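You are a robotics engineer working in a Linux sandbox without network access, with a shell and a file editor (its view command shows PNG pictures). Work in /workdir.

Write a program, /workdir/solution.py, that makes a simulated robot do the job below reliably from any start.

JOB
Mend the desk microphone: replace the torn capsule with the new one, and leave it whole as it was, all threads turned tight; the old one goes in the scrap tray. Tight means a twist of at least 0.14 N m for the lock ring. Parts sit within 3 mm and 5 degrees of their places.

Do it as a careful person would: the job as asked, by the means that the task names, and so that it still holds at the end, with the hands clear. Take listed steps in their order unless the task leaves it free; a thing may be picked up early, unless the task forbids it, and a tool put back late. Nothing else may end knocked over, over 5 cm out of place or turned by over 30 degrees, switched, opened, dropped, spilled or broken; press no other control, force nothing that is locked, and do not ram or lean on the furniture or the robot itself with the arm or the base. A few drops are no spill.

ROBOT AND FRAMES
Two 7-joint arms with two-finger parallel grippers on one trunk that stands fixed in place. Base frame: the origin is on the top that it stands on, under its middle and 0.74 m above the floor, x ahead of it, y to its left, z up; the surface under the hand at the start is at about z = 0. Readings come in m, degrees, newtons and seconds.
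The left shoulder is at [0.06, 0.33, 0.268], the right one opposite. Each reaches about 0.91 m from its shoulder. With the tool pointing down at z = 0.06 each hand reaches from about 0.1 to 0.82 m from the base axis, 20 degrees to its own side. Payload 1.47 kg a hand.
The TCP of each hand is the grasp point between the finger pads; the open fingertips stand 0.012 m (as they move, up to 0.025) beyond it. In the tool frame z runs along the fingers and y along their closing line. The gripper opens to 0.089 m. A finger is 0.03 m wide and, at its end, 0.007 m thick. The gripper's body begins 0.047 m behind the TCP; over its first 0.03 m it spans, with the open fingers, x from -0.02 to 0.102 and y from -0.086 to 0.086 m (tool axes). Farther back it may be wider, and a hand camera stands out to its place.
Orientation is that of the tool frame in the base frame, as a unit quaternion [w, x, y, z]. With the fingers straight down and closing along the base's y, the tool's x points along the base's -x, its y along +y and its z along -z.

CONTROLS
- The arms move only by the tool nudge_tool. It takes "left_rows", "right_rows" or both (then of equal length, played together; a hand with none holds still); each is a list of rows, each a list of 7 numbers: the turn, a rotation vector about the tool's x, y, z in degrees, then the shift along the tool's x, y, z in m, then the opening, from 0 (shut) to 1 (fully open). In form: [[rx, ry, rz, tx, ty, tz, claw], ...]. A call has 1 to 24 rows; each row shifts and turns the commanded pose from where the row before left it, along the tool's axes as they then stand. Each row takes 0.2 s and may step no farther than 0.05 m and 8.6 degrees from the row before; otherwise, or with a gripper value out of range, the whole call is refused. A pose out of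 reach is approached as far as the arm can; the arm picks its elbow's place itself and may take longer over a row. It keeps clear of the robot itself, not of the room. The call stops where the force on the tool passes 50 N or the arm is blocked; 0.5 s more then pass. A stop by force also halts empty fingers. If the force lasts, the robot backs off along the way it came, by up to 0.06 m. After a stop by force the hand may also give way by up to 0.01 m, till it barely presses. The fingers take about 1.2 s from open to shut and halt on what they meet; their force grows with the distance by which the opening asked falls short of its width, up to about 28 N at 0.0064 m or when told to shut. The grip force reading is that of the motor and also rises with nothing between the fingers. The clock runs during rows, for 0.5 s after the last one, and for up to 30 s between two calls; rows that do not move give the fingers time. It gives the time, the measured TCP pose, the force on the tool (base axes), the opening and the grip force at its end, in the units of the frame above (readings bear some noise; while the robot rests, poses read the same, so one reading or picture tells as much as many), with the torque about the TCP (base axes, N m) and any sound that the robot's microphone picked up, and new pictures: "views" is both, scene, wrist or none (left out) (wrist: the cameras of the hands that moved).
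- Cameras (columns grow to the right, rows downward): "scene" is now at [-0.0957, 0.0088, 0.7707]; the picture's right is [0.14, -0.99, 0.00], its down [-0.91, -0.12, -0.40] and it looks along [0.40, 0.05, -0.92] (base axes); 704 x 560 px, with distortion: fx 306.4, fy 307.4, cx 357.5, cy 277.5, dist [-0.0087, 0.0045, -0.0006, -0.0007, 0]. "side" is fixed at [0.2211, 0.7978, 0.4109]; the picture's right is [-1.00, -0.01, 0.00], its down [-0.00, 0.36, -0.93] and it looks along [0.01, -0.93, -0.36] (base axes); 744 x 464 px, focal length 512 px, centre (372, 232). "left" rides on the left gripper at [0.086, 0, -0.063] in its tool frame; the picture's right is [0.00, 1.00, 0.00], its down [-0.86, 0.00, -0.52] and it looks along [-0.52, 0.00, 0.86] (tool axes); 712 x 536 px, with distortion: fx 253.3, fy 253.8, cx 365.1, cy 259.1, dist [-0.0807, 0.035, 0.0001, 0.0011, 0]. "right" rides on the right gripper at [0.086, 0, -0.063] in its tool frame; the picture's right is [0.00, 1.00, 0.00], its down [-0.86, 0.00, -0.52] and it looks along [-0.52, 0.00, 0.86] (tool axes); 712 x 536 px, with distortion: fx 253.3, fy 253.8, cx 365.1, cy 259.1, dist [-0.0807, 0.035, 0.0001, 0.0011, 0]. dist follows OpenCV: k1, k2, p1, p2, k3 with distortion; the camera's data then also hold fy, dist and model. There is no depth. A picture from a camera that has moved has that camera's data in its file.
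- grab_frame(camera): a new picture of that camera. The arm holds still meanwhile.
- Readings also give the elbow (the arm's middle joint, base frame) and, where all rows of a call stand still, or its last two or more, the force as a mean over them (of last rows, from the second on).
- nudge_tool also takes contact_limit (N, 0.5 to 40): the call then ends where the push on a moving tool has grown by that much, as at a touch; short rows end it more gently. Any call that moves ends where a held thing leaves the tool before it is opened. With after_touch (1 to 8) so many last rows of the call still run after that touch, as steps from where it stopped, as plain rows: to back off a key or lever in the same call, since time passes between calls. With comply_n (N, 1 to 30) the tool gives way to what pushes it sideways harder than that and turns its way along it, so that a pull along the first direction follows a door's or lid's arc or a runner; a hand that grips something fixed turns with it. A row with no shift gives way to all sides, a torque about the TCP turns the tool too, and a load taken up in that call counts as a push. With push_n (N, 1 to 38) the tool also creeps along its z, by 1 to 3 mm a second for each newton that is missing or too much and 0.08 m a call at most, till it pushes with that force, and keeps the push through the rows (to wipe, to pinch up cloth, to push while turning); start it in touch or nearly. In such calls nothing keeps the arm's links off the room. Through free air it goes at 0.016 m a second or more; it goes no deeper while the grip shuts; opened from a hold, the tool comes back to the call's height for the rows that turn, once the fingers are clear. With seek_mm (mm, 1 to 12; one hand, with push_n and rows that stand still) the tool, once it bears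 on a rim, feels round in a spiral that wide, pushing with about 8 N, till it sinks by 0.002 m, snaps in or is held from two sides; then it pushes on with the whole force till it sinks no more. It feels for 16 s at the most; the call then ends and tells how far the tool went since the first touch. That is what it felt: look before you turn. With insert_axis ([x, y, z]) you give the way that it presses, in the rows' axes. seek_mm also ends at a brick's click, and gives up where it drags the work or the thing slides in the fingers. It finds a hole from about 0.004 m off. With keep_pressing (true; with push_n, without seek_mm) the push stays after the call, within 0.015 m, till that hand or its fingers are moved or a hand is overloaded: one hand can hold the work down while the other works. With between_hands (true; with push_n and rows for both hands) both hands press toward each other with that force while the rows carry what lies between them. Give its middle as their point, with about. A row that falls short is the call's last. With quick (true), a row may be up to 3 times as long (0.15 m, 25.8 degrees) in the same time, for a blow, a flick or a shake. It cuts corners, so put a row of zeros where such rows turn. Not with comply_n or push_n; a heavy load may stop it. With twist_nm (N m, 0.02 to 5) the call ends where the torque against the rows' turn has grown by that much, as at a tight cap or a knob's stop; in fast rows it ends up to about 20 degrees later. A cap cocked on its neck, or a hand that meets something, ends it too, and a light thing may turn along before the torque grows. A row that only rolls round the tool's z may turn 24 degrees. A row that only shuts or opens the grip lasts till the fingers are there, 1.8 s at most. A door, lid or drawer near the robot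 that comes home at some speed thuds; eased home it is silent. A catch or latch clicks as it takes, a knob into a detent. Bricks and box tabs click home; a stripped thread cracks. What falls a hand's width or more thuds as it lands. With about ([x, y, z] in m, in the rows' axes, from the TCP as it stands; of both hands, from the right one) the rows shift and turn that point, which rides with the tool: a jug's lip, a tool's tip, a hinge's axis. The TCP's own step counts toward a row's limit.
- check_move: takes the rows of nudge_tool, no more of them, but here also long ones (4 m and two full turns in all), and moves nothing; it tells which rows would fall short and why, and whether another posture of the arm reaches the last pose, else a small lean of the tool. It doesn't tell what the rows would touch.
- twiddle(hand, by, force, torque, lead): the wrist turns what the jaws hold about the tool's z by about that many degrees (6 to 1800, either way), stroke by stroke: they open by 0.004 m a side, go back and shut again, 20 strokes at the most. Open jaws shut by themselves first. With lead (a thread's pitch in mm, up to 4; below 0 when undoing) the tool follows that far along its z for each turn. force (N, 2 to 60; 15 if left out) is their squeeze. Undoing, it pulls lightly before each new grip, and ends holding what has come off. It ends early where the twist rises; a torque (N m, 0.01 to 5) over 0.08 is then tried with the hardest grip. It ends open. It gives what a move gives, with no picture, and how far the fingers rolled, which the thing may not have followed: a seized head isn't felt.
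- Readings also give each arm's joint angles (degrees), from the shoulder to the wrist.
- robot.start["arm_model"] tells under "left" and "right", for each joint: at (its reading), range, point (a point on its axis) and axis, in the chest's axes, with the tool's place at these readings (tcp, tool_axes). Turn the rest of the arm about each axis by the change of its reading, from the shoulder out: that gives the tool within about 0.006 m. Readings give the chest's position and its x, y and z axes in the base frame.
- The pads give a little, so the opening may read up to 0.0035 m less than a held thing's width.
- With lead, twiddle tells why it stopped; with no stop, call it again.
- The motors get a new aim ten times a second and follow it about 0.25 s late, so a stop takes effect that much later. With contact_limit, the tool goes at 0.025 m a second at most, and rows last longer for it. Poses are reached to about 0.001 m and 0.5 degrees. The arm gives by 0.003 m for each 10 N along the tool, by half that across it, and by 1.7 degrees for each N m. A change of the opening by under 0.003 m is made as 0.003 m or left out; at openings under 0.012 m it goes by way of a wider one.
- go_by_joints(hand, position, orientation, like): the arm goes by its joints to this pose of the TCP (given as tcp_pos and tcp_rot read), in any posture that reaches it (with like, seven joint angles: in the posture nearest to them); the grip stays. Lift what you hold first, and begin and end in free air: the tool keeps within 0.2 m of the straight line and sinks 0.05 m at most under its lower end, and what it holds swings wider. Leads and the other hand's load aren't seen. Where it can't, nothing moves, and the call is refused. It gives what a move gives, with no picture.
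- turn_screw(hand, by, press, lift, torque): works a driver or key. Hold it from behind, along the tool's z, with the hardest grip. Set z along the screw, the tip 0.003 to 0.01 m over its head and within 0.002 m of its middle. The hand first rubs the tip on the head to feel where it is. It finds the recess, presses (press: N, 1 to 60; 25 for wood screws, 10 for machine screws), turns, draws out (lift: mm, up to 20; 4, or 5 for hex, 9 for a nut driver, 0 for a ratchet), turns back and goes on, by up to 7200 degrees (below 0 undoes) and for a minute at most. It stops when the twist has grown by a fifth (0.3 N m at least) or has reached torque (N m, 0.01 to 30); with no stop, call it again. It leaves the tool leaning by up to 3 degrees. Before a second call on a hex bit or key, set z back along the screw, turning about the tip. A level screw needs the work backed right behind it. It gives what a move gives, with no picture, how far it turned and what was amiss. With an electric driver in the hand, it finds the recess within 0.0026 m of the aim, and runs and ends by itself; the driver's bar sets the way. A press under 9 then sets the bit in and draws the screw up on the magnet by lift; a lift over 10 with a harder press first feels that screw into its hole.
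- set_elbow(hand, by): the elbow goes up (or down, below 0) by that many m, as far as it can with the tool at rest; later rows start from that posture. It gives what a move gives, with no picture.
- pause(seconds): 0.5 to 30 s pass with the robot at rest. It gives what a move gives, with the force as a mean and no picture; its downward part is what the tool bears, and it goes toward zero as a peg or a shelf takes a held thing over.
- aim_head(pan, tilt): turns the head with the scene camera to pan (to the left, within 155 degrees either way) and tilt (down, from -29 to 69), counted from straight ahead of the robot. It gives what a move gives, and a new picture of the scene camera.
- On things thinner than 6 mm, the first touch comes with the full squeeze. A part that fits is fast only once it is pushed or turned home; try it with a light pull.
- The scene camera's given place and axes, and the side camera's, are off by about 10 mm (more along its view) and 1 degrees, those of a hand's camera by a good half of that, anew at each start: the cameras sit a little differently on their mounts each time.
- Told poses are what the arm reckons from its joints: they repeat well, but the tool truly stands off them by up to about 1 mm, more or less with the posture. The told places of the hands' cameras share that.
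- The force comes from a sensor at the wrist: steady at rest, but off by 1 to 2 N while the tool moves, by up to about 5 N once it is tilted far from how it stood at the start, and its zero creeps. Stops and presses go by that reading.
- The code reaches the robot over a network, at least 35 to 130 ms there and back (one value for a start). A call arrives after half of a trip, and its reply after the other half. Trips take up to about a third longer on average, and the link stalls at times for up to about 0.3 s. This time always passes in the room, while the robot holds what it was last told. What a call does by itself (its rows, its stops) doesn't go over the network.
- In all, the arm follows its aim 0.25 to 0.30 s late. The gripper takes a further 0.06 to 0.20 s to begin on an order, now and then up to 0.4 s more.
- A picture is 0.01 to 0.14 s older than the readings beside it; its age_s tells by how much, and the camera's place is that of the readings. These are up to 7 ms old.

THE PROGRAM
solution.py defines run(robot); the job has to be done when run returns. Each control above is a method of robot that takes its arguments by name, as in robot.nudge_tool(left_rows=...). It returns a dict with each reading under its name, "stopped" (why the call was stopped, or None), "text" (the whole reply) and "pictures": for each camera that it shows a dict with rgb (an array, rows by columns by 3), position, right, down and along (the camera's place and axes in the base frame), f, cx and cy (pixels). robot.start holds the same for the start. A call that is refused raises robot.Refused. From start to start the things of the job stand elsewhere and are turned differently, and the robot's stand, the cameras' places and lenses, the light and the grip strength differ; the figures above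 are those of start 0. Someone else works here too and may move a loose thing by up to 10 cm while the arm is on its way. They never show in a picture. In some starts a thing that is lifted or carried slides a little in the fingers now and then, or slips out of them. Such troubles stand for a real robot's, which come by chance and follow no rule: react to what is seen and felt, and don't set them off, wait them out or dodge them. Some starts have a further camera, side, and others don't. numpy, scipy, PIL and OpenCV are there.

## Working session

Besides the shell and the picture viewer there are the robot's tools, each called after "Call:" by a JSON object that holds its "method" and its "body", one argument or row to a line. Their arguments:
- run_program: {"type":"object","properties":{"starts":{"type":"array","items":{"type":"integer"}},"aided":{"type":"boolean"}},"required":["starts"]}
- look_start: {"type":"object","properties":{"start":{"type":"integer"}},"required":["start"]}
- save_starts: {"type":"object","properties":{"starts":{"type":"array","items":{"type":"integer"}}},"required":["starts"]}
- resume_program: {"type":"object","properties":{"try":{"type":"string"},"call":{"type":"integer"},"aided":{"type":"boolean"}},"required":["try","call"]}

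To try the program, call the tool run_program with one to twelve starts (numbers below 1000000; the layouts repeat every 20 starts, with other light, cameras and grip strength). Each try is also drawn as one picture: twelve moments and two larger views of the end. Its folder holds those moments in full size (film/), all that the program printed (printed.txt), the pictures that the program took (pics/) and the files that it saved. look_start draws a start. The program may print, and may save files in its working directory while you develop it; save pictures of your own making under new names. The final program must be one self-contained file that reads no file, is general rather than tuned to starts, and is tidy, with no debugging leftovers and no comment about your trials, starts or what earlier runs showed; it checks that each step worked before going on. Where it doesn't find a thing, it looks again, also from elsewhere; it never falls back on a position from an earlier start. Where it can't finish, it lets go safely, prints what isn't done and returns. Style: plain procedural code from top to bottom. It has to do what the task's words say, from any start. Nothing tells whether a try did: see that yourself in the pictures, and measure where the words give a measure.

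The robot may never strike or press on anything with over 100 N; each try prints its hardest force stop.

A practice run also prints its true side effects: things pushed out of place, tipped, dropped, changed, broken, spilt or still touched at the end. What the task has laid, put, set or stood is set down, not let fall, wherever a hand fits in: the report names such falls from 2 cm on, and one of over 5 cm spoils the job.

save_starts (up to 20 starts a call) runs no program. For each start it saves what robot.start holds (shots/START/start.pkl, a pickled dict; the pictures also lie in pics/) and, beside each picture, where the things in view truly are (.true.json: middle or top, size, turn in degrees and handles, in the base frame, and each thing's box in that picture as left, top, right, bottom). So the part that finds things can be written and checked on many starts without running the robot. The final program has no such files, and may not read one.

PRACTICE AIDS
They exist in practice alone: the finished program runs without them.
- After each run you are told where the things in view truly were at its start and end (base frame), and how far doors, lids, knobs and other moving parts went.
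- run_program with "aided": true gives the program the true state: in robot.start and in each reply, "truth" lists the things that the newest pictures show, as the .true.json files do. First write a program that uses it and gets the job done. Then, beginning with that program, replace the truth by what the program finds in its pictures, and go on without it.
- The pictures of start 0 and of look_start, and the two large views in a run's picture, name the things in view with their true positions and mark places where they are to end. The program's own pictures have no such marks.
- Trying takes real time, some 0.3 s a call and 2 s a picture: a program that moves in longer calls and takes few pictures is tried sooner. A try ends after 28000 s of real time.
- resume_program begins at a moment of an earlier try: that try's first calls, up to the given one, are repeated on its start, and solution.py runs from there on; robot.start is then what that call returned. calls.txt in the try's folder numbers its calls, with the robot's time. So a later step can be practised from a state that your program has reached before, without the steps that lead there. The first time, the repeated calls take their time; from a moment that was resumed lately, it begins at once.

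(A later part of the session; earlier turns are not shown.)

```bash
cd /workdir && sed -n 520,1010p main.py
```

```text
def project(view, points):
    seen = (points - view['position']) @ view['axes'].T
    return seen[..., :2] / np.maximum(seen[..., 2:], 0.01) * view['f'] + view['centre']


def sample(image, pixels):
    pixels = np.atleast_3d(pixels.T).T.astype(np.float32)
    return cv2.remap(image, pixels[..., 0], pixels[..., 1], cv2.INTER_LINEAR).squeeze()


def outline(view, points):
    return cv2.convexHull(project(view, points).astype(np.float32))[:, 0]


def before_camera(view, points):
    """The part of a convex solid that lies before the camera."""
    depth = (points - view['position']) @ view['axes'][2] - 0.01
    front, back = points[depth > 0, None], points[depth <= 0]
    share = depth[depth > 0, None] / (depth[depth > 0, None] - depth[depth <= 0])
    return np.hstack([front, front + share[..., None] * (back - front)]).reshape(-1, 3)


def hide(shown, view, point_sets):
    """A copy of the map of what is in plain view, with these solids blanked."""
    shown = shown.copy()
    for points in point_sets:
        points = before_camera(view, points)
        if len(points):
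            cv2.fillConvexPoly(shown, outline(view, points).round().astype(np.int32), 0)
    return shown


def table_grid(centre, reach, cell):
    x, y = (np.arange(middle - half, middle + half, cell) for middle, half in zip(centre, np.broadcast_to(reach, 2)))
    return np.stack(np.meshgrid(x, y, [0.0], indexing='ij'), axis=-1)[:, :, 0]


def ramp(value, low, high):
    return np.clip((value - low) / (high - low), 0, 1)


def likenesses(rgb, table):
    """How much each pixel looks like each material. Colour ratios to the table's cancel shadows and casts."""
    tone = np.log(rgb + 8) - np.log(table + 8)
    light, red, yellow = tone.mean(axis=2), tone[..., 0] - tone[..., 1], tone[..., 1] - tone[..., 2]
    window = np.ones((9, 9), np.uint8)
    texture = cv2.morphologyEx(light, cv2.MORPH_CLOSE, window) - cv2.morphologyEx(light, cv2.MORPH_OPEN, window)
    mesh = np.sqrt(ramp(texture, 0.1, 0.6) * ramp(yellow, 0.08, -0.12))
    no_shadow = 0.35 + 0.65 * np.maximum(ramp(yellow, 0.08, 0.2), ramp(red, 0, -0.06))
    dark = ramp(rgb.sum(axis=2) / table.sum(), 1.3, 0) * ramp(red, 0.5, 0.25)
    return dict(dark=dark, steel=np.maximum(dark, 0.8 * ramp(yellow + red, -0.05, -0.3)),
                pale=ramp(yellow, 0, -0.14) * ramp(light, -1.0, -0.5),
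                mesh=mesh, wires=cv2.morphologyEx(mesh, cv2.MORPH_CLOSE, window, iterations=3),
                red=ramp(red, 0.2, 0.7) * ramp(yellow, 0.35, 0.15),
                orange=ramp(red, 0.15, 0.6) * ramp(yellow, 0.05, 0.3),
                gold=ramp(yellow, 0.08, 0.6) * ramp(red, 0.6, 0.4),
                olive=ramp(light, -0.1, -0.9) * ramp(yellow, -0.12, 0.03) * ramp(red, 0.6, 0.3) * no_shadow)


def remount(view, mount):
    """The view with its camera turned and shifted on its mount."""
    return dict(view, position=view['position'] + mount[3:] @ view['axes'],
                axes=Rotation.from_rotvec(mount[:3]).as_matrix() @ view['axes'])


def take_view(camera):
    """A picture free of distortion: its camera, what is in plain view, and the likeness maps."""
    picture = bot['robot'].grab_frame(camera=camera)['pictures'][camera]
    view = dict(position=np.array(picture['position']), f=np.array([picture['f'], picture.get('fy', picture['f'])]),
                axes=np.array([picture[axis] for axis in ('right', 'down', 'along')]),
                centre=np.array([picture['cx'], picture['cy']]))
    view = remount(view, bot['mounts'].get(camera, np.zeros(6)))
    lens = np.vstack([np.c_[np.diag(view['f']), view['centre']], UP])
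    rgb = cv2.undistort(picture['rgb'].astype(np.float32), lens, np.array(picture.get('dist', np.zeros(5))))
    shown = np.pad(np.ones(np.subtract(rgb.shape[:2], 8), np.float32), 4)
    view['shown'] = hide(shown, view, robot_solids() + (hand_solids() if camera in SIDE else upper_arm_solids()))
    rgb = cv2.GaussianBlur(rgb, (0, 0), 0.7)
    below = at_height(pose()[0], 0) if camera in SIDE else np.array([0.22, 0, 0])
    pixels = project(view, table_grid(below, 0.15, 0.006)).reshape(-1, 2)
    bare = sample(others_hidden(view, None), pixels) > 0.9
    view.update(likenesses(rgb, np.median(sample(rgb, pixels)[bare], axis=0)))
    return view


def others_hidden(view, name, floor=0):
    """What is in plain view once the held part and the other things that rise over this floor are blanked."""
    known = [solids(known, thing) for known, thing in things.items()
             if known != name and not thing.get('lost') and (known, floor) != (TRAY, TRAY_FLOOR)]
    rising = [points for parts in known for _, points in parts if points[:, 2].max() > floor]
    return hide(view['shown'], view, rising + held_solids())


def contrast(view, name, thing, band):
    """How much more a thing's outlines have its looks just inside them than just outside: sum and mean."""
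    total = length = whole = 0
    in_front = []
    for look, points in solids(name, thing):
        corners = outline(view, points)
        sides = np.roll(corners, -1, axis=0) - corners
        lengths = np.linalg.norm(sides, axis=1) + 1e-6
        normals = sides[:, ::-1] * [1, -1] / lengths[:, None]
        if look:
            ends = np.cumsum(lengths)
            along = (np.arange(120) + 0.5) * ends[-1] / 120
            side = np.searchsorted(ends, along)
            on = corners[side] + sides[side] * (1 - (ends[side] - along) / lengths[side])[:, None]
            weight = np.full(120, ends[-1] / 120)
            for front_normals, front_offsets in in_front:
                weight *= ramp((on @ front_normals.T - front_offsets).max(axis=1), 0, band)
            across = on + np.array([-1, -0.5, 0.5, 1])[:, None, None] * band * normals[side]
            whole += weight.sum()
            weight *= sample(view['shown'], across).min(axis=0)
            total += weight @ (np.array([0.5, 0.5, -0.5, -0.5]) @ sample(view[look], across))
            length += weight.sum()
        in_front.append((normals, (normals * corners).sum(axis=1)))
    return total, total / max(length, 0.6 * whole, 1)


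def refine(view, name, thing, step, finest, directions=((1, 0, 0), (0, 1, 0))):
    """Shift and turn a thing, by ever smaller steps, until its outlines lie on the edges in the picture."""
    radius = max(np.abs(points[:, :2]).max() for _, points in SHAPES[name]) + 0.005
    pixel = np.linalg.norm(thing['pos'] - view['position']) / view['f'][0]
    changes = [(sign * np.array(direction), 0) for direction in directions for sign in (-1, 1)]
    changes += [(0, np.degrees(sign / radius)) for sign in (-1, 1) if not is_round(name, thing)]
    while step > finest * pixel:
        band = max(1.5, 2 * step / pixel)
        best = contrast(view, name, thing, band)[0]
        for _ in range(10):
            before = thing
            for shift, turn in changes:
                tried = dict(thing, pos=thing['pos'] + step * shift, yaw=thing['yaw'] + step * turn)
                score = contrast(view, name, tried, band)[0]
                if score > best:
                    thing, best = tried, score
            if thing is before:
                break
        step /= 2
    return thing


def first_guesses(view, name, rest, centre, reach):
    """Poses at the few places where the picture, seen from above, has a patch like a thing; and its size."""
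    plain = thing_at(np.zeros(3), 0, rest)
    look, points = max((solid for solid in solids(name, plain) if solid[0]), key=lambda solid: np.ptp(solid[1], axis=0).sum())
    middle, radius = points.mean(axis=0), np.ptp(points[:, :2], axis=0).mean() / 2
    cell = max(0.002, radius / 10)
    grid = table_grid(centre, reach + radius, cell) + centre[2] * UP
    above = sample(view[look] * view['shown'], project(view, grid + middle[2] * UP))
    patch = cv2.GaussianBlur(above, (0, 0), 0.6 * radius / cell) - 0.7 * cv2.GaussianBlur(above, (0, 0), radius / cell)
    patch[np.any(np.abs(grid - WORK_MIDDLE)[..., :2] > WORK_REACH, axis=2)] = -1
    guesses = []
    for _ in range(4):
        place = grid[np.unravel_index(patch.argmax(), patch.shape)]
        patch[np.linalg.norm(grid - place, axis=2) < 1.2 * radius] = -1
        guesses += [thing_at(place - middle[0] * heading(yaw) - middle[1] * heading(yaw + 90), yaw, rest)
                    for yaw in range(0, 360, 360 if is_round(name, plain) else 30)]
    return guesses, radius


def best_fit(view, name, rest, centre, reach):
    """The pose in which a thing that rests so fits the picture best, and its contrast there."""
    guesses, radius = first_guesses(view, name, rest, centre, reach)
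    pixel = np.linalg.norm(guesses[0]['pos'] - view['position']) / view['f'][0]

    def score(thing, band=max(2.0, 0.1 * radius / pixel)):
        return contrast(view, name, thing, band)

    guesses.sort(key=lambda guess: -score(guess, 0.5 * radius / pixel)[0])
    best = max((refine(view, name, guess, 0.25 * radius, 0.4) for guess in guesses[:8]), key=score)
    best = refine(view, name, best, 0.5 * pixel, 0.05)
    return best, score(best)


def floors(name, centre, reach):
    """Where near a place a thing may rest: on the table; a capsule also on the microphone's base or in the tray."""
    raised = [at_height(things[bearer]['pos'], height) for bearer, height in ((MIC, BASE_TOP), (TRAY, TRAY_FLOOR))
              if name == TORN or name == NEW and name in bot['fallen']]
    return [(at_height(centre, 0), reach)] + [(pos, 0.058) for pos in raised if (abs(pos - centre)[:2] < reach).all()]


def find(view, name, centre=WORK_MIDDLE, reach=WORK_REACH):
    """Where a thing is within reach of a place, or None if the picture does not show it clearly."""
    fits = []
    for floor, room in floors(name, centre, reach):
        plain = dict(view, shown=others_hidden(view, name, floor[2]))
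        for rest in PARTS.get(name, {}).get('rests', [STANDING]):
            thing, (total, clearness) = best_fit(plain, name, rest, floor, room)
            if clearness > CLEAR_ENOUGH[name] and (floor[2] == 0 or np.linalg.norm(thing['pos'] - floor) < room):
                fits.append((total * clearness ** 2, dict(thing, score=clearness)))
            if name == GRILLE and clearness > CLEAR_GRILLE_TOP:
                break
    return max(fits, key=lambda fit: fit[0])[1] if fits else None


def measure(name):
    """Find a thing anew with the hand camera. Of poses that look alike it keeps the nearest to its last."""
    before = things[name]
    thing = find(take_view(bot['hand']), name, before['pos'], 0.12)
    if thing is None:
        raise lost(name, 'the %s is not to be seen' % name)
    if is_round(name, thing):
        thing.update(yaw=before['yaw'], rest=STANDING if is_tipped(before) else before['rest'])
    elif thing['rest'] == STANDING or name not in CAPSULES:
        thing['yaw'] += 180 * round((before['yaw'] - thing['yaw']) / 180)
    things[name] = thing


def measure_blade():
    """Find how the contact blade is turned; by the capsule that sits on it, if there is one."""
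    name = stack[0] if stack else BLADE
    view = take_view(bot['hand'])
    view['shown'] = hide(view['shown'], view, held_solids())
    seat = at_height(things[MIC]['pos'], PARTS[NEW]['seat'])
    fits = [refine(view, name, thing_at(seat, yaw), 0.001, 0.05) for yaw in range(0, 180, 15)]
    things[MIC]['yaw'] = max(fits, key=lambda fit: contrast(view, name, fit, 1.5))['yaw']


def measure_held_ring():
    """Find where the ring sits between the fingers, since it passes over the grille with little play."""
    held, (p, R) = bot['held'], pose()
    view = take_view(bot['hand'])
    fits = [refine(view, RING, thing_at(p + R @ held['anchor'] + shift * R[:, 0]), 0.002, 0.05, R.T[:2])
            for shift in (-0.008, 0, 0.008)]
    ring = max(fits, key=lambda fit: contrast(view, RING, fit, 2.0))
    if contrast(view, RING, ring, 2.0)[1] > CLEAR_HELD_RING:
        held['anchor'] = R.T @ (ring['pos'] - p)


def sight_base():
    """A view of the microphone's base, and where that is in the camera's axes; its size tells how far."""
    view = take_view(bot['hand'])
    view['shown'] = others_hidden(view, MIC)
    base = best_fit(view, MIC, STANDING, things[MIC]['pos'], 0.12)[0]
    ray = (base['pos'] - view['position']) / np.linalg.norm(base['pos'] - view['position'])
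    fits = [refine(view, MIC, dict(base, pos=base['pos'] + farther * ray), 0.002, 0.2)
            for farther in np.arange(-0.04, 0.041, 0.004)]
    base = max(fits, key=lambda fit: contrast(view, MIC, fit, 1.5)[1])
    base = refine(view, MIC, base, 0.0005, 0.02, [(1, 0, 0), (0, 1, 0), 3 * ray])
    if contrast(view, MIC, base, 4.0)[1] < CLEAR_ENOUGH[MIC]:
        raise lost(MIC, 'the microphone is not to be seen')
    return view, view['axes'] @ (base['pos'] - view['position'])


def misfit(unknown, sightings):
    """How far a mount and a place of the microphone are from explaining the sightings, in likely errors."""
    errors = [unknown[:6] / [0.01, 0.01, 0.01, 0.004, 0.004, 0.01]]
    for view, seen in sightings:
        view = remount(view, unknown[:6])
        due = view['axes'] @ (at_height(unknown[6:], 0) - view['position'])
        errors.append(np.r_[(seen[:2] * due[2] / seen[2] - due[:2]) / 0.0004, (seen[2] - due[2]) / 0.003])
    return np.concatenate(errors)


def calibrate():
    """Find how the hand camera sits on its mount, by looking at the microphone from three sides and two heights."""
    hand, sightings = bot['hand'], []
    middle = yaws_for(hand, things[MIC]['pos'])[0]
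    for turn, height in ((-120, HIGH), (-120, HOVER), (0, HOVER), (0, HIGH), (120, HIGH), (120, HOVER)):
        fly_over(things[MIC]['pos'], height, [middle + turn + more for more in (0, -25, 25, -50, 50)])
        view, seen = sight_base()
        shift = at_height(view['position'] + seen @ view['axes'] - things[MIC]['pos'], 0)
        head_error = not bot['mounts'] and not sightings and np.linalg.norm(shift) < 0.05
        if not sightings:
            for thing in things.values() if head_error else [things[MIC]]:
                thing['pos'] = thing['pos'] + shift
        sightings.append((view, seen))
    solved = least_squares(misfit, np.r_[np.zeros(6), things[MIC]['pos'][:2]], x_scale=0.01, args=(sightings,))
    if np.abs(solved.fun[6:]).max() > 3:
        raise Trouble('the views of the microphone do not agree')
    bot['mounts'][hand] = solved.x[:6]
    things[MIC]['pos'] = at_height(solved.x[6:], 0)


def views_from_the_head():
    for hand in (bot['hand'], other(bot['hand']), bot['hand']):
        raise_arm(hand)
    bot['working'] = None
    for pan in (0, 35, -35):
        act('aim_head', pan=pan, tilt=66)
        yield take_view('scene')


def views_from_the_hand(place, height=HIGH):
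    for turn in (0, 120, -120):
        with suppress(Trouble):
            middle = yaws_for(bot['hand'], place)[0]
            fly_over(place, height, [middle + turn + more for more in (0, -25, 25)])
            yield take_view(bot['hand'])


def views_of_the_table():
    """Ever more views of the whole table: from the head, then from both hands."""
    yield from views_from_the_head()
    for hand in (other(bot['hand']), bot['hand']):
        take_over(hand)
        yield from views_from_the_hand(np.array([0.25, 0.1 * SIDE[hand], 0]))


def survey(_):
    """Find all that is on the table, the large things first."""
    for view in views_of_the_table():
        for name in (LEAFLET, MIC, TRAY, NEW):
            thing = things.get(name) or find(view, name)
            if thing:
                things[name] = thing
        if len(things) == 4:
            break
    for name in (MIC, TRAY, NEW):
        if name not in things:
            raise Trouble('the %s is nowhere to be seen' % name)
    things[MIC]['yaw'] = None


def finds(name, last):
    """What looks like a thing, ever farther from its last place; but not where it was missed twice."""
    missed = bot['missed'].get(name, [])
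    empty = [pos + cylinder(0.03, 0, 0.03) for pos in missed
             if sum(np.linalg.norm(pos - again) < 0.02 for again in missed) > 1]
    for views, centre, reach in ((views_from_the_hand(last, HOVER), last, 0.15),
                                 (views_from_the_hand(last), last, 0.3),
                                 (views_of_the_table(), WORK_MIDDLE, WORK_REACH)):
        for view in views:
            yield find(dict(view, shown=hide(view['shown'], view, empty)), name, centre, reach)
    if name == SCREEN:
        yield from under_the_grille()


def bear_out(name):
    """Look closely at a find until two looks in a row agree; a false find shifts with the point of view."""
    for turns in (None, (60, -60, 0), (-30, 30, 0)):
        seen = things[name]['pos']
        fly_over(seen, HOVER, turns and [yaw_of(pose()[1]) + turn for turn in turns])
        measure(name)
        if np.linalg.norm(things[name]['pos'] - seen) < 0.01:
            return
    raise lost(name, 'the looks at the %s do not agree' % name)


def under_the_grille():
    """The pop screen can come along inside the grille; so the grille is moved, and its place is the find."""
    if GRILLE in things and things[GRILLE]['rest'] == STANDING:
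        find_again(GRILLE)
        make_ready(GRILLE)
        use(bot['fitter'])
        place = things[GRILLE]['pos']
        take_from_table(GRILLE, 'fit')
        rise(0.14)
        things[SCREEN] = thing_at(place)
        set_aside_for_fitting()
        yield thing_at(place)


def search(name):
    """Look for a lost thing until close looks bear a find out. A part that is nowhere is on the microphone:
    it has fallen back there or, if it is the ring, may have come along with the grille."""
    before = things[name]
    for thing in filter(None, finds(name, before['pos'])):
        things[name] = dict(thing, yaw=None) if name == MIC else thing
        try:
            use(bot['hand'])
            return bear_out(name)
        except Trouble:
            things[name] = before
    bot['missed'][name] = []
    if not may_be_on_microphone(name, things[MIC]['pos'] if name == RING else before['pos']):
        raise Trouble('the %s is nowhere to be seen' % name)
    del things[name]
    stack.append(name)


def find_again(*names):
    for name in names:
        if name in things and things[name].get('lost'):
            search(name)


# ---------------------------------------------------------------- taking and putting down

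def fly_over(pos, height=HOVER, yaws=None):
    """Take the hand at work to where its camera has a good view of a place on the table."""
    hand = bot['hand']
    outward = heading(bearing(pos - shoulder(hand)))
    views = ((at_height(pos + aside * outward, height), tool(yaw))
             for aside in (0, -0.06, 0.06, -0.12, 0.12) for yaw in yaws or yaws_for(hand, pos))
    view = easiest(views, lambda view: ease(hand, *view, height), enough=0.012)
    if view is None:
        raise Trouble('the %s hand finds no place to look from' % hand)
    travel(*view)


def look_at(name):
    fly_over(things[name]['pos'])
    measure(name)


def has_moved(before, now):
    turn = ((now['yaw'] or 0) - (before['yaw'] or 0) + 180) % 360 - 180
    return np.linalg.norm(now['pos'] - before['pos']) > 0.015 or abs(turn) > 20 or now['rest'] != before['rest']


def wide_enough(width):
    return max(width, PARTS[NEW]['width']) + 0.02


def grip(name, thing, turn, lean=0):
    """How a hand, turned so far from a part on the table and leaning so, holds it: pose and width."""
    part, pos, crosswise = PARTS[name], thing['pos'], 45 < turn % 180 < 135
    width = part['width'] if crosswise or thing['rest'] == LYING else upright_width(name)
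    low = part['hold'] - fingertip(width)
    if is_tipped(thing):
        low = 0.0015 if lean else max(0.002, part['width'] / 2 - 0.014)
        if crosswise:
            width, pos = part['height'], pos + (part['height'] / 2 - part['waist']) * heading(thing['yaw'])
    R = tool(thing['yaw'] + turn, lean)
    return pos + low * UP - R @ [0.015 * np.sign(lean), 0, fingertip(width)], R, width


def ways_to_hold(hand, name, thing, purpose):
    """The turns and leans in which a part can be taken: to fit it, to stand it up, or just to shift it.
    The plainest come first."""
    if purpose == ('stand up' if thing['rest'] == STANDING else 'fit'):
        return []
    leans, step = {'fit': ((0,), 180), 'stand up': ((LEAN_TO_STAND_UP,), 360),
                   'shift': ((0, -25, 25, -45, 45), 30 if name in CAPSULES else 90)}[purpose]
    easy = [yaw - thing['yaw'] for yaw in yaws_for(hand, thing['pos'])]
    if is_round(name, thing):
        return [(turn, lean) for lean in leans for turn in [0] + easy]

    def awkwardness(way):
        turn, lean = way
        return abs(lean) + 30 * (turn % 90 > 0) + 5 * (45 < turn % 180 < 135) - np.cos(np.radians(turn - easy[0]))

    return sorted(((turn, lean) for lean in leans for turn in range(0, 360, step)), key=awkwardness)


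def rate_grip(hand, name, p, R, width):
    return ease(hand, p, R, HOVER, but=name, opening=wide_enough(width))


def best_way(hand, name, thing, purpose):
    """The easiest turn and lean in which a hand takes a part for this purpose, and how easy that is."""
    def rate(way):
        return rate_grip(hand, name, *grip(name, thing, *way))

    way = easiest(ways_to_hold(hand, name, thing, purpose), rate)
    return way, rate(way) if way else -1


def close_on(width, any_way=False):
    """Shut the fingers. Gives 0 if they meet this width; else they open again, and it gives the difference."""
    difference = jaws(0) - width
    if abs(difference) < 0.003 or any_way and width + difference > 0.006:
        return 0
    jaws(wide_enough(width))
    return difference


def note_held(name, foot, rest=STANDING, lean=0, twist=0):
    """Keep how the part is to be put down: its rest, the hand's lean, its turn to the hand, the point under it."""
    p, R = pose()
    anchor = R.T @ (foot - p) - tool(0, lean).T @ frame(name, thing_at(np.zeros(3), twist, rest))[1]
    bot['held'] = dict(name=name, anchor=anchor, width=float(reading('opening')), rest=rest, lean=lean, twist=twist)


def centre_part(name, p, yaw):
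    """Flat fingers centre a round part only along their closing line, so they first nip it across that line."""
    hand, width = bot['hand'], PARTS[name]['width']
    turn = 90 if np.sin(np.radians(yaws_for(hand, p)[0] - yaw)) > 0 else -90
    if min(rate_grip(hand, name, p, tool(yaw + share * turn), width) for share in (0.5, 1)) > 0.004:
        roll(-turn)
        jaws(0)
        jaws(wide_enough(width))
        move(p, tool(yaw))


def take_from_table(name, purpose):
    """Take a part by the easiest of its grips, after a close look that shows it still there."""
    hand, before = bot['hand'], things[name]
    way = best_way(hand, name, before, purpose)[0]
    if way is None:
        raise lost(name, 'the %s hand cannot get at the %s' % (hand, name))
    yaw, lean = before['yaw'] + way[0], way[1]
    jaws(wide_enough(grip(name, before, *way)[2]))
    close_view = (at_height(before['pos'], top_of(name, before) + 0.065), tool(yaw))
    if ease(hand, *close_view, HOVER, opening=reading('opening')) > 0.004:
        travel(*close_view)
        measure(name)
    else:
        look_at(name)
```

```bash
cd /workdir && sed -n 1010,1503p main.py
```

```text
        look_at(name)
    thing = things[name]
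    if has_moved(before, thing):
        raise Trouble('the %s is not where it was' % name)
    p, R, width = grip(name, thing, *way)
    if lean or np.linalg.norm((p - pose()[0])[:2]) > 0.02:
        travel(p + 0.07 * UP, R)
    move(p + top_of(name, thing) * UP, R)
    if move(p, R, contact_limit=4) and pose()[0][2] > p[2] + 0.005:
        raise lost(name, 'the fingers met something over the %s' % name)
    if name in BENEATH and purpose == 'fit':
        centre_part(name, p, yaw)
    if close_on(width, any_way=name in CAPSULES and purpose == 'shift'):
        raise lost(name, 'the fingers did not close on the %s' % name)
    foot, (tip, spin) = frame(name, thing)[1], thing['rest']
    if purpose == 'stand up':
        note_held(name, foot, LYING if tip > 90 else STANDING, lean + min(tip, 90), spin)
    else:
        note_held(name, foot, thing['rest'], lean, -way[0])
    del things[name]
    move(p + 0.05 * UP)


def as_put_down(held, p, R):
    return thing_at(at_height(p + R @ held['anchor'], 0), yaw_of(R) + held['twist'], held['rest'])


def put_down(p, R, gap=0.024):
    """Lower the held part until it bears at about this pose, open the fingers by the gap and draw them up."""
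    held = bot['held']
    travel(p + 0.06 * UP, R)
    move(p + 0.035 * UP, R)
    for limit in (2, 4):
        if move(p - 0.012 * UP, R, step=0.01, contact_limit=limit) and pose()[0][2] < p[2] + 0.003:
            break
    bot['held'] = None
    things[held['name']] = as_put_down(held, p, R)
    jaws(held['width'] + gap)
    rise(PARTS[held['name']]['height'] + 0.065)


def set_aside(taker, purpose):
    """Put the held part on a bare place of the table from which the hand named can go on with it."""
    hand, held = bot['hand'], bot['held']

    def rate(target):
        rating = rate_grip(hand, held['name'], *target, held['width'])
        if rating < 0.004:
            return -1
        return min(rating, best_way(taker, held['name'], as_put_down(held, *target), purpose)[1])

    turned = ((spot, tool(yaw, held['lean'])) for spot in bare_spots(hand, at_height(pose()[0], 0))[:80]
              for yaw in yaws_for(hand, spot, 50)[:5])
    target = easiest(((spot - R @ held['anchor'], R) for spot, R in turned), rate)
    if target is None:
        raise Trouble('no room for the %s' % held['name'])
    put_down(*target)


def set_aside_for_fitting():
    if bot['held']['rest'] == STANDING:
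        set_aside(bot['fitter'], 'fit')
    else:
        set_aside(bot['hand'], 'stand up')


def make_ready(name):
    """See to it that a part stands where the fitting hand can take it from above."""
    for _ in range(5):
        if best_way(bot['fitter'], name, things[name], 'fit')[1] > 0.006:
            return
        plans = [(hand, purpose) for purpose in ('stand up', 'shift') for hand in (bot['hand'], other(bot['hand']))]
        plan = easiest(plans, lambda plan: best_way(plan[0], name, things[name], plan[1])[1], enough=0.01)
        if plan is None:
            break
        use(plan[0])
        take_from_table(name, plan[1])
        set_aside_for_fitting()
        look_at(name)
    raise lost(name, 'the %s cannot be brought to the hand' % name)


# ---------------------------------------------------------------- work on the microphone

def rate_at_microphone(hand, name, yaw):
    p = at_height(things[MIC]['pos'], PARTS[name]['seat'] + PARTS[name]['hold'])
    return rate_grip(hand, MIC, p, tool(yaw), upright_width(name))


def free_turn(hand):
    """The first and the last yaw of the longest stroke that a hand can make around the microphone."""
    middle = yaws_for(hand, things[MIC]['pos'])[0]
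    best = run = []
    for yaw in middle + np.arange(-150, 151, 10):
        run = run + [yaw] if rate_at_microphone(hand, RING, yaw) > 0.001 else []
        best = max(best, run, key=len)
    return (best[0], best[-1]) if best else (middle, middle)


def choose_fitter():
    """Use the hand with the most room around the microphone; the right one if that has enough."""
    def room(hand):
        stroke = np.ptp(free_turn(hand))
        return min(stroke, 200), hand == 'right' if stroke else SIDE[hand] * things[MIC]['pos'][1] > 0

    for _ in range(2):
        bot['fitter'] = max(SIDE, key=room)
        use(bot['fitter'])
        if room(bot['fitter'])[0] >= 25:
            return
    raise Trouble('no hand has room to work on the microphone')


def measure_microphone():
    before = things[MIC]
    measure(MIC)
    if has_moved(before, things[MIC]):
        things[MIC]['yaw'] = None
        raise Trouble('the microphone is not where it was')


def hover_over_microphone(name):
    """Bring the hand over the microphone, turned as this part needs it, and measure the microphone anew."""
    hand, before = bot['hand'], things[MIC]
    low, high = free_turn(hand)
    middle = (low + high) / 2
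    yaws = [middle]
    if name in CAPSULES and before['yaw'] is not None:
        yaws = sorted((before['yaw'], before['yaw'] + 180), key=lambda option: -np.cos(np.radians(option - middle)))
    elif name in (SCREEN, GRILLE) and bot['held']:
        yaws = [bot['taken_at'].get(name, middle) - bot['held']['twist'], middle]
    yaw = easiest(yaws, lambda option: rate_at_microphone(hand, name, option), enough=0.012)
    if yaw is None or low == high:
        raise Trouble('the %s hand has no room at the microphone' % hand)
    travel(at_height(before['pos'], CARRY if bot['held'] else HOVER), tool(yaw))
    measure_microphone()
    if name in CAPSULES:
        move(at_height(things[MIC]['pos'], CLOSE), tool(yaw))
        measure_blade()
        turn = (things[MIC]['yaw'] - yaw + 90) % 180 - 90
        if abs(turn) > 15:
            return hover_over_microphone(name)
        yaw += turn
    return tool(yaw)


def reach_for(name):
    """Bring the open fingers around a part that is on the microphone."""
    part = PARTS[name]
    jaws(wide_enough(part['width']))
    R = hover_over_microphone(name)
    p = at_height(things[MIC]['pos'], part['seat'] + part['hold'])
    move(at_height(p, CLOSE), R)
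    if move(p, R, contact_limit=4) and pose()[0][2] > p[2] + 0.012:
        raise Trouble('the fingers met something over the %s' % name)


def close_on_microphone(name):
    """Grip a part on the microphone. If the fingers meet nothing, it or the microphone is elsewhere."""
    difference = close_on(upright_width(name))
    if difference < 0:
        rise(HOVER)
        measure_microphone()
        stack.remove(name)
        things[name] = thing_at(things[MIC]['pos'])
        raise lost(name, 'the %s is not on the microphone' % name)
    if difference > 0:
        raise Trouble('the fingers did not close on the %s' % name)


def ring_holds():
    """Draw the gripped ring up by 4 mm. If its thread holds, the arm gives instead, at about 9 N."""
    before = reading('contact_force')[2]
    nudge([[0, 0, 0, 0, 0, -0.002]] * 2 + [[0] * 6] * 2)
    if before - reading('contact_force')[2] < 4.5:
        return False
    nudge([[0, 0, 0, 0, 0, 0.004]])
    return True


def turn_ring(degrees, **options):
    """Turn the gripped ring along its thread. That draws the hand round the true axis, which is noted."""
    before = pose()[0]
    stopped = roll(degrees, PITCH, **options)
    things[MIC]['pos'] = at_height((before + pose()[0]) / 2, 0)
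    return stopped


def grip_ring(yaw):
    """Open the fingers, turn the hand to this yaw around the ring, and grip it again."""
    jaws(wide_enough(PARTS[RING]['width']))
    middle = yaws_for(bot['hand'], things[MIC]['pos'])[0]
    now = middle + (yaw_of(pose()[1]) - middle + 180) % 360 - 180
    if abs(now - yaw) > 1:
        roll(now - yaw)
    move(at_height(things[MIC]['pos'], PARTS[RING]['seat'] + PARTS[RING]['hold'] + THREAD_LENGTH / 2), tool(yaw))
    close_on_microphone(RING)


def unscrew():
    """Undo the ring stroke by stroke. The strokes are cut so that it comes free in the middle of one."""
    low, high = free_turn(bot['hand'])
    whole = 360 * THREAD_LENGTH / PITCH
    count = np.ceil(whole / (high - low) - 0.5) + 0.5
    for stroke in range(int(count) + 3):
        grip_ring(low)
        if stroke == 0 and not ring_holds():
            return
        turn_ring(-whole / count)
        if not ring_holds():
            return
    raise Trouble('the lock ring does not come off')


def pull_capsule():
    """Pull with less than the microphone weighs. The grip has brought the blade in line with the hand."""
    things[MIC]['yaw'] = yaw_of(pose()[1])
    if nudge([[0, 0, 0, 0, 0, -0.001]] * 20, contact_limit=21):
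        raise Trouble('the capsule does not come off')


def take_off(name):
    """Take a part off the microphone and lift it clear."""
    reach_for(name)
    if name == RING:
        unscrew()
    else:
        close_on_microphone(name)
    if name in CAPSULES:
        pull_capsule()
    note_held(name, pose()[0] - PARTS[name]['hold'] * UP)
    stack.remove(name)
    bot['taken_at'][name] = yaw_of(pose()[1])
    if move(at_height(pose()[0], CARRY), contact_limit=10):
        raise Trouble('the %s is caught on the microphone' % name)


def feel_way_in(seated):
    """While the TCP is over this height, feel round for the way down, for as long as that gains depth."""
    for _ in range(4):
        height = pose()[0][2]
        if height < seated + 0.002:
            return
        stay(3, push_n=7, seek_mm=4)
        if pose()[0][2] > height - 0.0015:
            stay(4, push_n=1, comply_n=1)
            return


def press_home():
    """Push the capsule onto its blade, harder each time, until it snaps in; then try it with a pull."""
    for force in (12, 20, 28, 34, 38):
        if bot['snapped']:
            break
        stay(12, push_n=force, comply_n=2)
    stay(8, push_n=1, comply_n=1)
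    if not nudge([[0, 0, 0, 0, 0, -0.0005]] * 10, contact_limit=2.5):
        raise Trouble('the new capsule has not gone home')


def put_on(name):
    """Lower the held part onto its seat and let go. It may hang a little lower in the fingers than it was taken."""
    R = hover_over_microphone(name)
    if name == RING:
        measure_held_ring()
    seat = PARTS[name]['seat'] + {RING: THREAD_LENGTH, NEW: 0.002}.get(name, 0)
    p = at_height(things[MIC]['pos'], seat) - R @ bot['held']['anchor']
    bot['snapped'] = False
    bot['offered'].add(name)
    move(at_height(p, pose()[0][2] - 0.005), R)
    move(p - 0.008 * UP, R, contact_limit=2)
    feel_way_in(p[2])
    if name in (SCREEN, GRILLE) and name in bot['fallen'] and pose()[0][2] > p[2] + 0.035:
        bot['held']['rest'] = UPSIDE_DOWN
        raise Trouble('the %s is upside down' % name)
    if pose()[0][2] > p[2] + (0.004 if name == NEW else 0.012):
        raise Trouble('the %s does not go onto its seat' % name)
    if name == NEW:
        press_home()
    bot['held'] = None
    stack.append(name)
    jaws(wide_enough(PARTS[name]['width']))


def is_seated(name):
    """Feel with the shut fingertips whether the part's top is at its proper height."""
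    top = PARTS[name]['seat'] + PARTS[name]['height'] + fingertip(0)
    move(at_height(things[MIC]['pos'], top + 0.02))
    jaws(0)
    move(at_height(things[MIC]['pos'], top - 0.006), step=0.003, contact_limit=2)
    return abs(pose()[0][2] - top) < 0.0025


def tighten():
    """Run the ring down its thread, then draw it up in small steps until the twist is right."""
    low, high = free_turn(bot['hand'])
    caught = False
    for _ in range(int(720 * THREAD_LENGTH / PITCH / (high - low)) + 1):
        grip_ring(high)
        if turn_ring(high - low, step=12, twist_nm=0.12):
            break
        caught = caught or ring_holds()
        if not caught:
            feel_way_in(0)
    grip_ring(high)
    for _ in range(20):
        roll(2)
        if reading('wrist_torque')[2] >= TIGHT:
            jaws(wide_enough(PARTS[RING]['width']))
            return
    raise Trouble('the lock ring does not get tight')


# ---------------------------------------------------------------- the steps of the job

def lift_hands(_):
    """Take both hands straight up over all that may be on the table, then out of the head camera's view."""
    for hand in sorted(SIDE, key=lambda hand: -SIDE[hand] * bot['reply'][hand + '_tcp_pos'][1]):
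        bot['hand'] = hand
        rise(0.42)
        swing(READY)


def prepare(name):
    find_again(MIC, name)
    choose_fitter()
    with suppress(Trouble):
        look_at(name)
    make_ready(name)


def remove(name):
    find_again(MIC, name)
    if name in stack:
        choose_fitter()
        take_off(name)
    if bot['held'] and name != TORN:
        set_aside_for_fitting()


def tray_pose(hand, anchor, lean=0):
    """The easiest pose that sets a held part on the tray's floor, as it stood if possible."""
    pos = at_height(things[TRAY]['pos'], TRAY_FLOOR)
    poses = ((pos - tool(yaw, lean + more) @ anchor, tool(yaw, lean + more))
             for more in (0, -20, 20, -35, 35) for yaw in yaws_for(hand, pos))
    return easiest(poses, lambda option: ease(hand, *option, 0.12, but=TRAY, opening=0.04), enough=0.012)


def in_tray(name):
    if name not in things:
        return False
    return bool((np.abs(tool(things[TRAY]['yaw']).T @ (things[name]['pos'] - things[TRAY]['pos']))[:2]
                 < TRAY_SIZE[:2] / 2).all())


def tray_hand(name):
    """The hand that is to put a part in the tray: the one at work, unless it is far off or was held up there."""
    pos = things[TRAY]['pos']

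    def drawbacks(hand):
        hold_ups = sum(who == hand and np.linalg.norm((p - pos)[:2]) < 0.2 for who, p, _ in bot['failed'])
        return (tray_pose(hand, [0, 0, PARTS[name]['hold']]) is None, hold_ups,
                np.linalg.norm(pos - shoulder(hand)) > 0.76, hand != bot['hand'])

    return min(SIDE, key=drawbacks)


def take_with(hand, name):
    """Get a part into this hand, by way of the other hand and the table if need be."""
    if not bot['held']:
        use(easiest((hand, other(hand)), lambda taker: best_way(taker, name, things[name], 'shift')[1], 0.004) or hand)
        take_from_table(name, 'shift')
    if bot['hand'] != hand:
        set_aside(hand, 'shift')
        use(hand)
        take_from_table(name, 'shift')


def scrap(name):
    """Set a part down in the tray and see that it lies inside."""
    find_again(MIC, TRAY, name)
    if name in stack:
        remove(name)
    if in_tray(name):
        return
    take_with(tray_hand(name), name)
    look_at(TRAY)
    target = tray_pose(bot['hand'], bot['held']['anchor'], bot['held']['lean'])
    if target is None:
        raise held_up(things[TRAY]['pos'], pose()[1])
    put_down(*target, gap=0.01)
    look_at(TRAY)
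    measure(name)
    if not in_tray(name):
        raise Trouble('the %s is not in the tray' % name)


def fit(name):
    """Put a part on the microphone and make sure that it sits as it should.
    A try that failed may have upset the loose part beneath, so that is seen to first."""
    find_again(MIC, name)
    if name in bot['offered'] and name not in stack and name in BENEATH:
        fit(BENEATH[name])
    if name == NEW and name in stack:
        remove(name)
    if name not in stack:
        make_ready(name)
    choose_fitter()
    if name not in stack:
        take_from_table(name, 'fit')
        put_on(name)
    elif name == RING:
        reach_for(name)
    else:
        hover_over_microphone(name)
    if name == RING:
        tighten()
    if not is_seated(GRILLE if name == RING else name):
        take_off(name)
        raise Trouble('the top of the microphone is not at its proper height')
    rise(HOVER)


STEPS = [(lift_hands, None, 'lift the hands'),
         (survey, None, 'find the things on the table'),
         (prepare, NEW, 'stand the new capsule up'),
         (remove, RING, 'unscrew the lock ring'),
         (remove, GRILLE, 'take off the grille'),
         (remove, SCREEN, 'take off the pop screen'),
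         (remove, TORN, 'pull off the torn capsule'),
         (scrap, TORN, 'put the torn capsule in the scrap tray'),
         (fit, NEW, 'fit the new capsule'),
         (fit, SCREEN, 'put the pop screen back'),
         (fit, GRILLE, 'put the grille back'),
         (fit, RING, 'screw the lock ring tight')]


def draw_back():
    """Lift the hand clear, and put down what it holds."""
    if not bot['held']:
        jaws(float(reading('opening')) + 0.02)
    with suppress(Trouble):
        rise(CARRY)
    if bot['held']:
        set_aside(bot['hand'], 'shift')


def clear_hand(_):
    draw_back()
    raise_arm(bot['hand'])


def attempt(step, name, words):
    """Do a step; after a trouble, draw back and try again. Tells whether it got done."""
    for tries in range(7):
        try:
            if tries or bot['held'] and bot['held']['name'] != name:
                draw_back()
            if tries > 1:
                raise_arm(bot['hand'])
            step(name)
            return True
        except (Trouble, bot['robot'].Refused) as trouble:
            print('Could not %s yet: %s.' % (words, trouble))
    return False


def begin(robot):
    """Note how things stand at the start, and read the arms' geometry."""
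    start = robot.start
    bot.update(robot=robot, reply=start, arms={}, mounts={}, claw=dict.fromkeys(SIDE, 1.0), hand='right',
               working=None, held=None, snapped=False, failed=[], missed={}, fallen=set(), offered=set(),
               taken_at={})
    things.clear()
    stack[:] = [TORN, SCREEN, GRILLE, RING]
    for hand in SIDE:
        arm = bot['arms'][hand] = {key: np.array(value, float) for key, value in start['arm_model'][hand].items()}
        arm['point'] += start['chest position']
        arm['tcp'] += start['chest position']


def run(robot):
    """Do the steps in their order. Only the scrapping can wait: if it fails, it gets another turn at the end."""
    begin(robot)
    to_do = list(STEPS)
    while to_do:
        if attempt(*to_do[0]):
            del to_do[0]
        elif to_do[0][0] is scrap and len(to_do) > 1:
            to_do.append(to_do.pop(0))
        else:
            break
    attempt(clear_hand, None, 'take the hand clear')
    print('Not done: %s.' % '; '.join(words for _, _, words in to_do) if to_do else 'The microphone is mended.')
```

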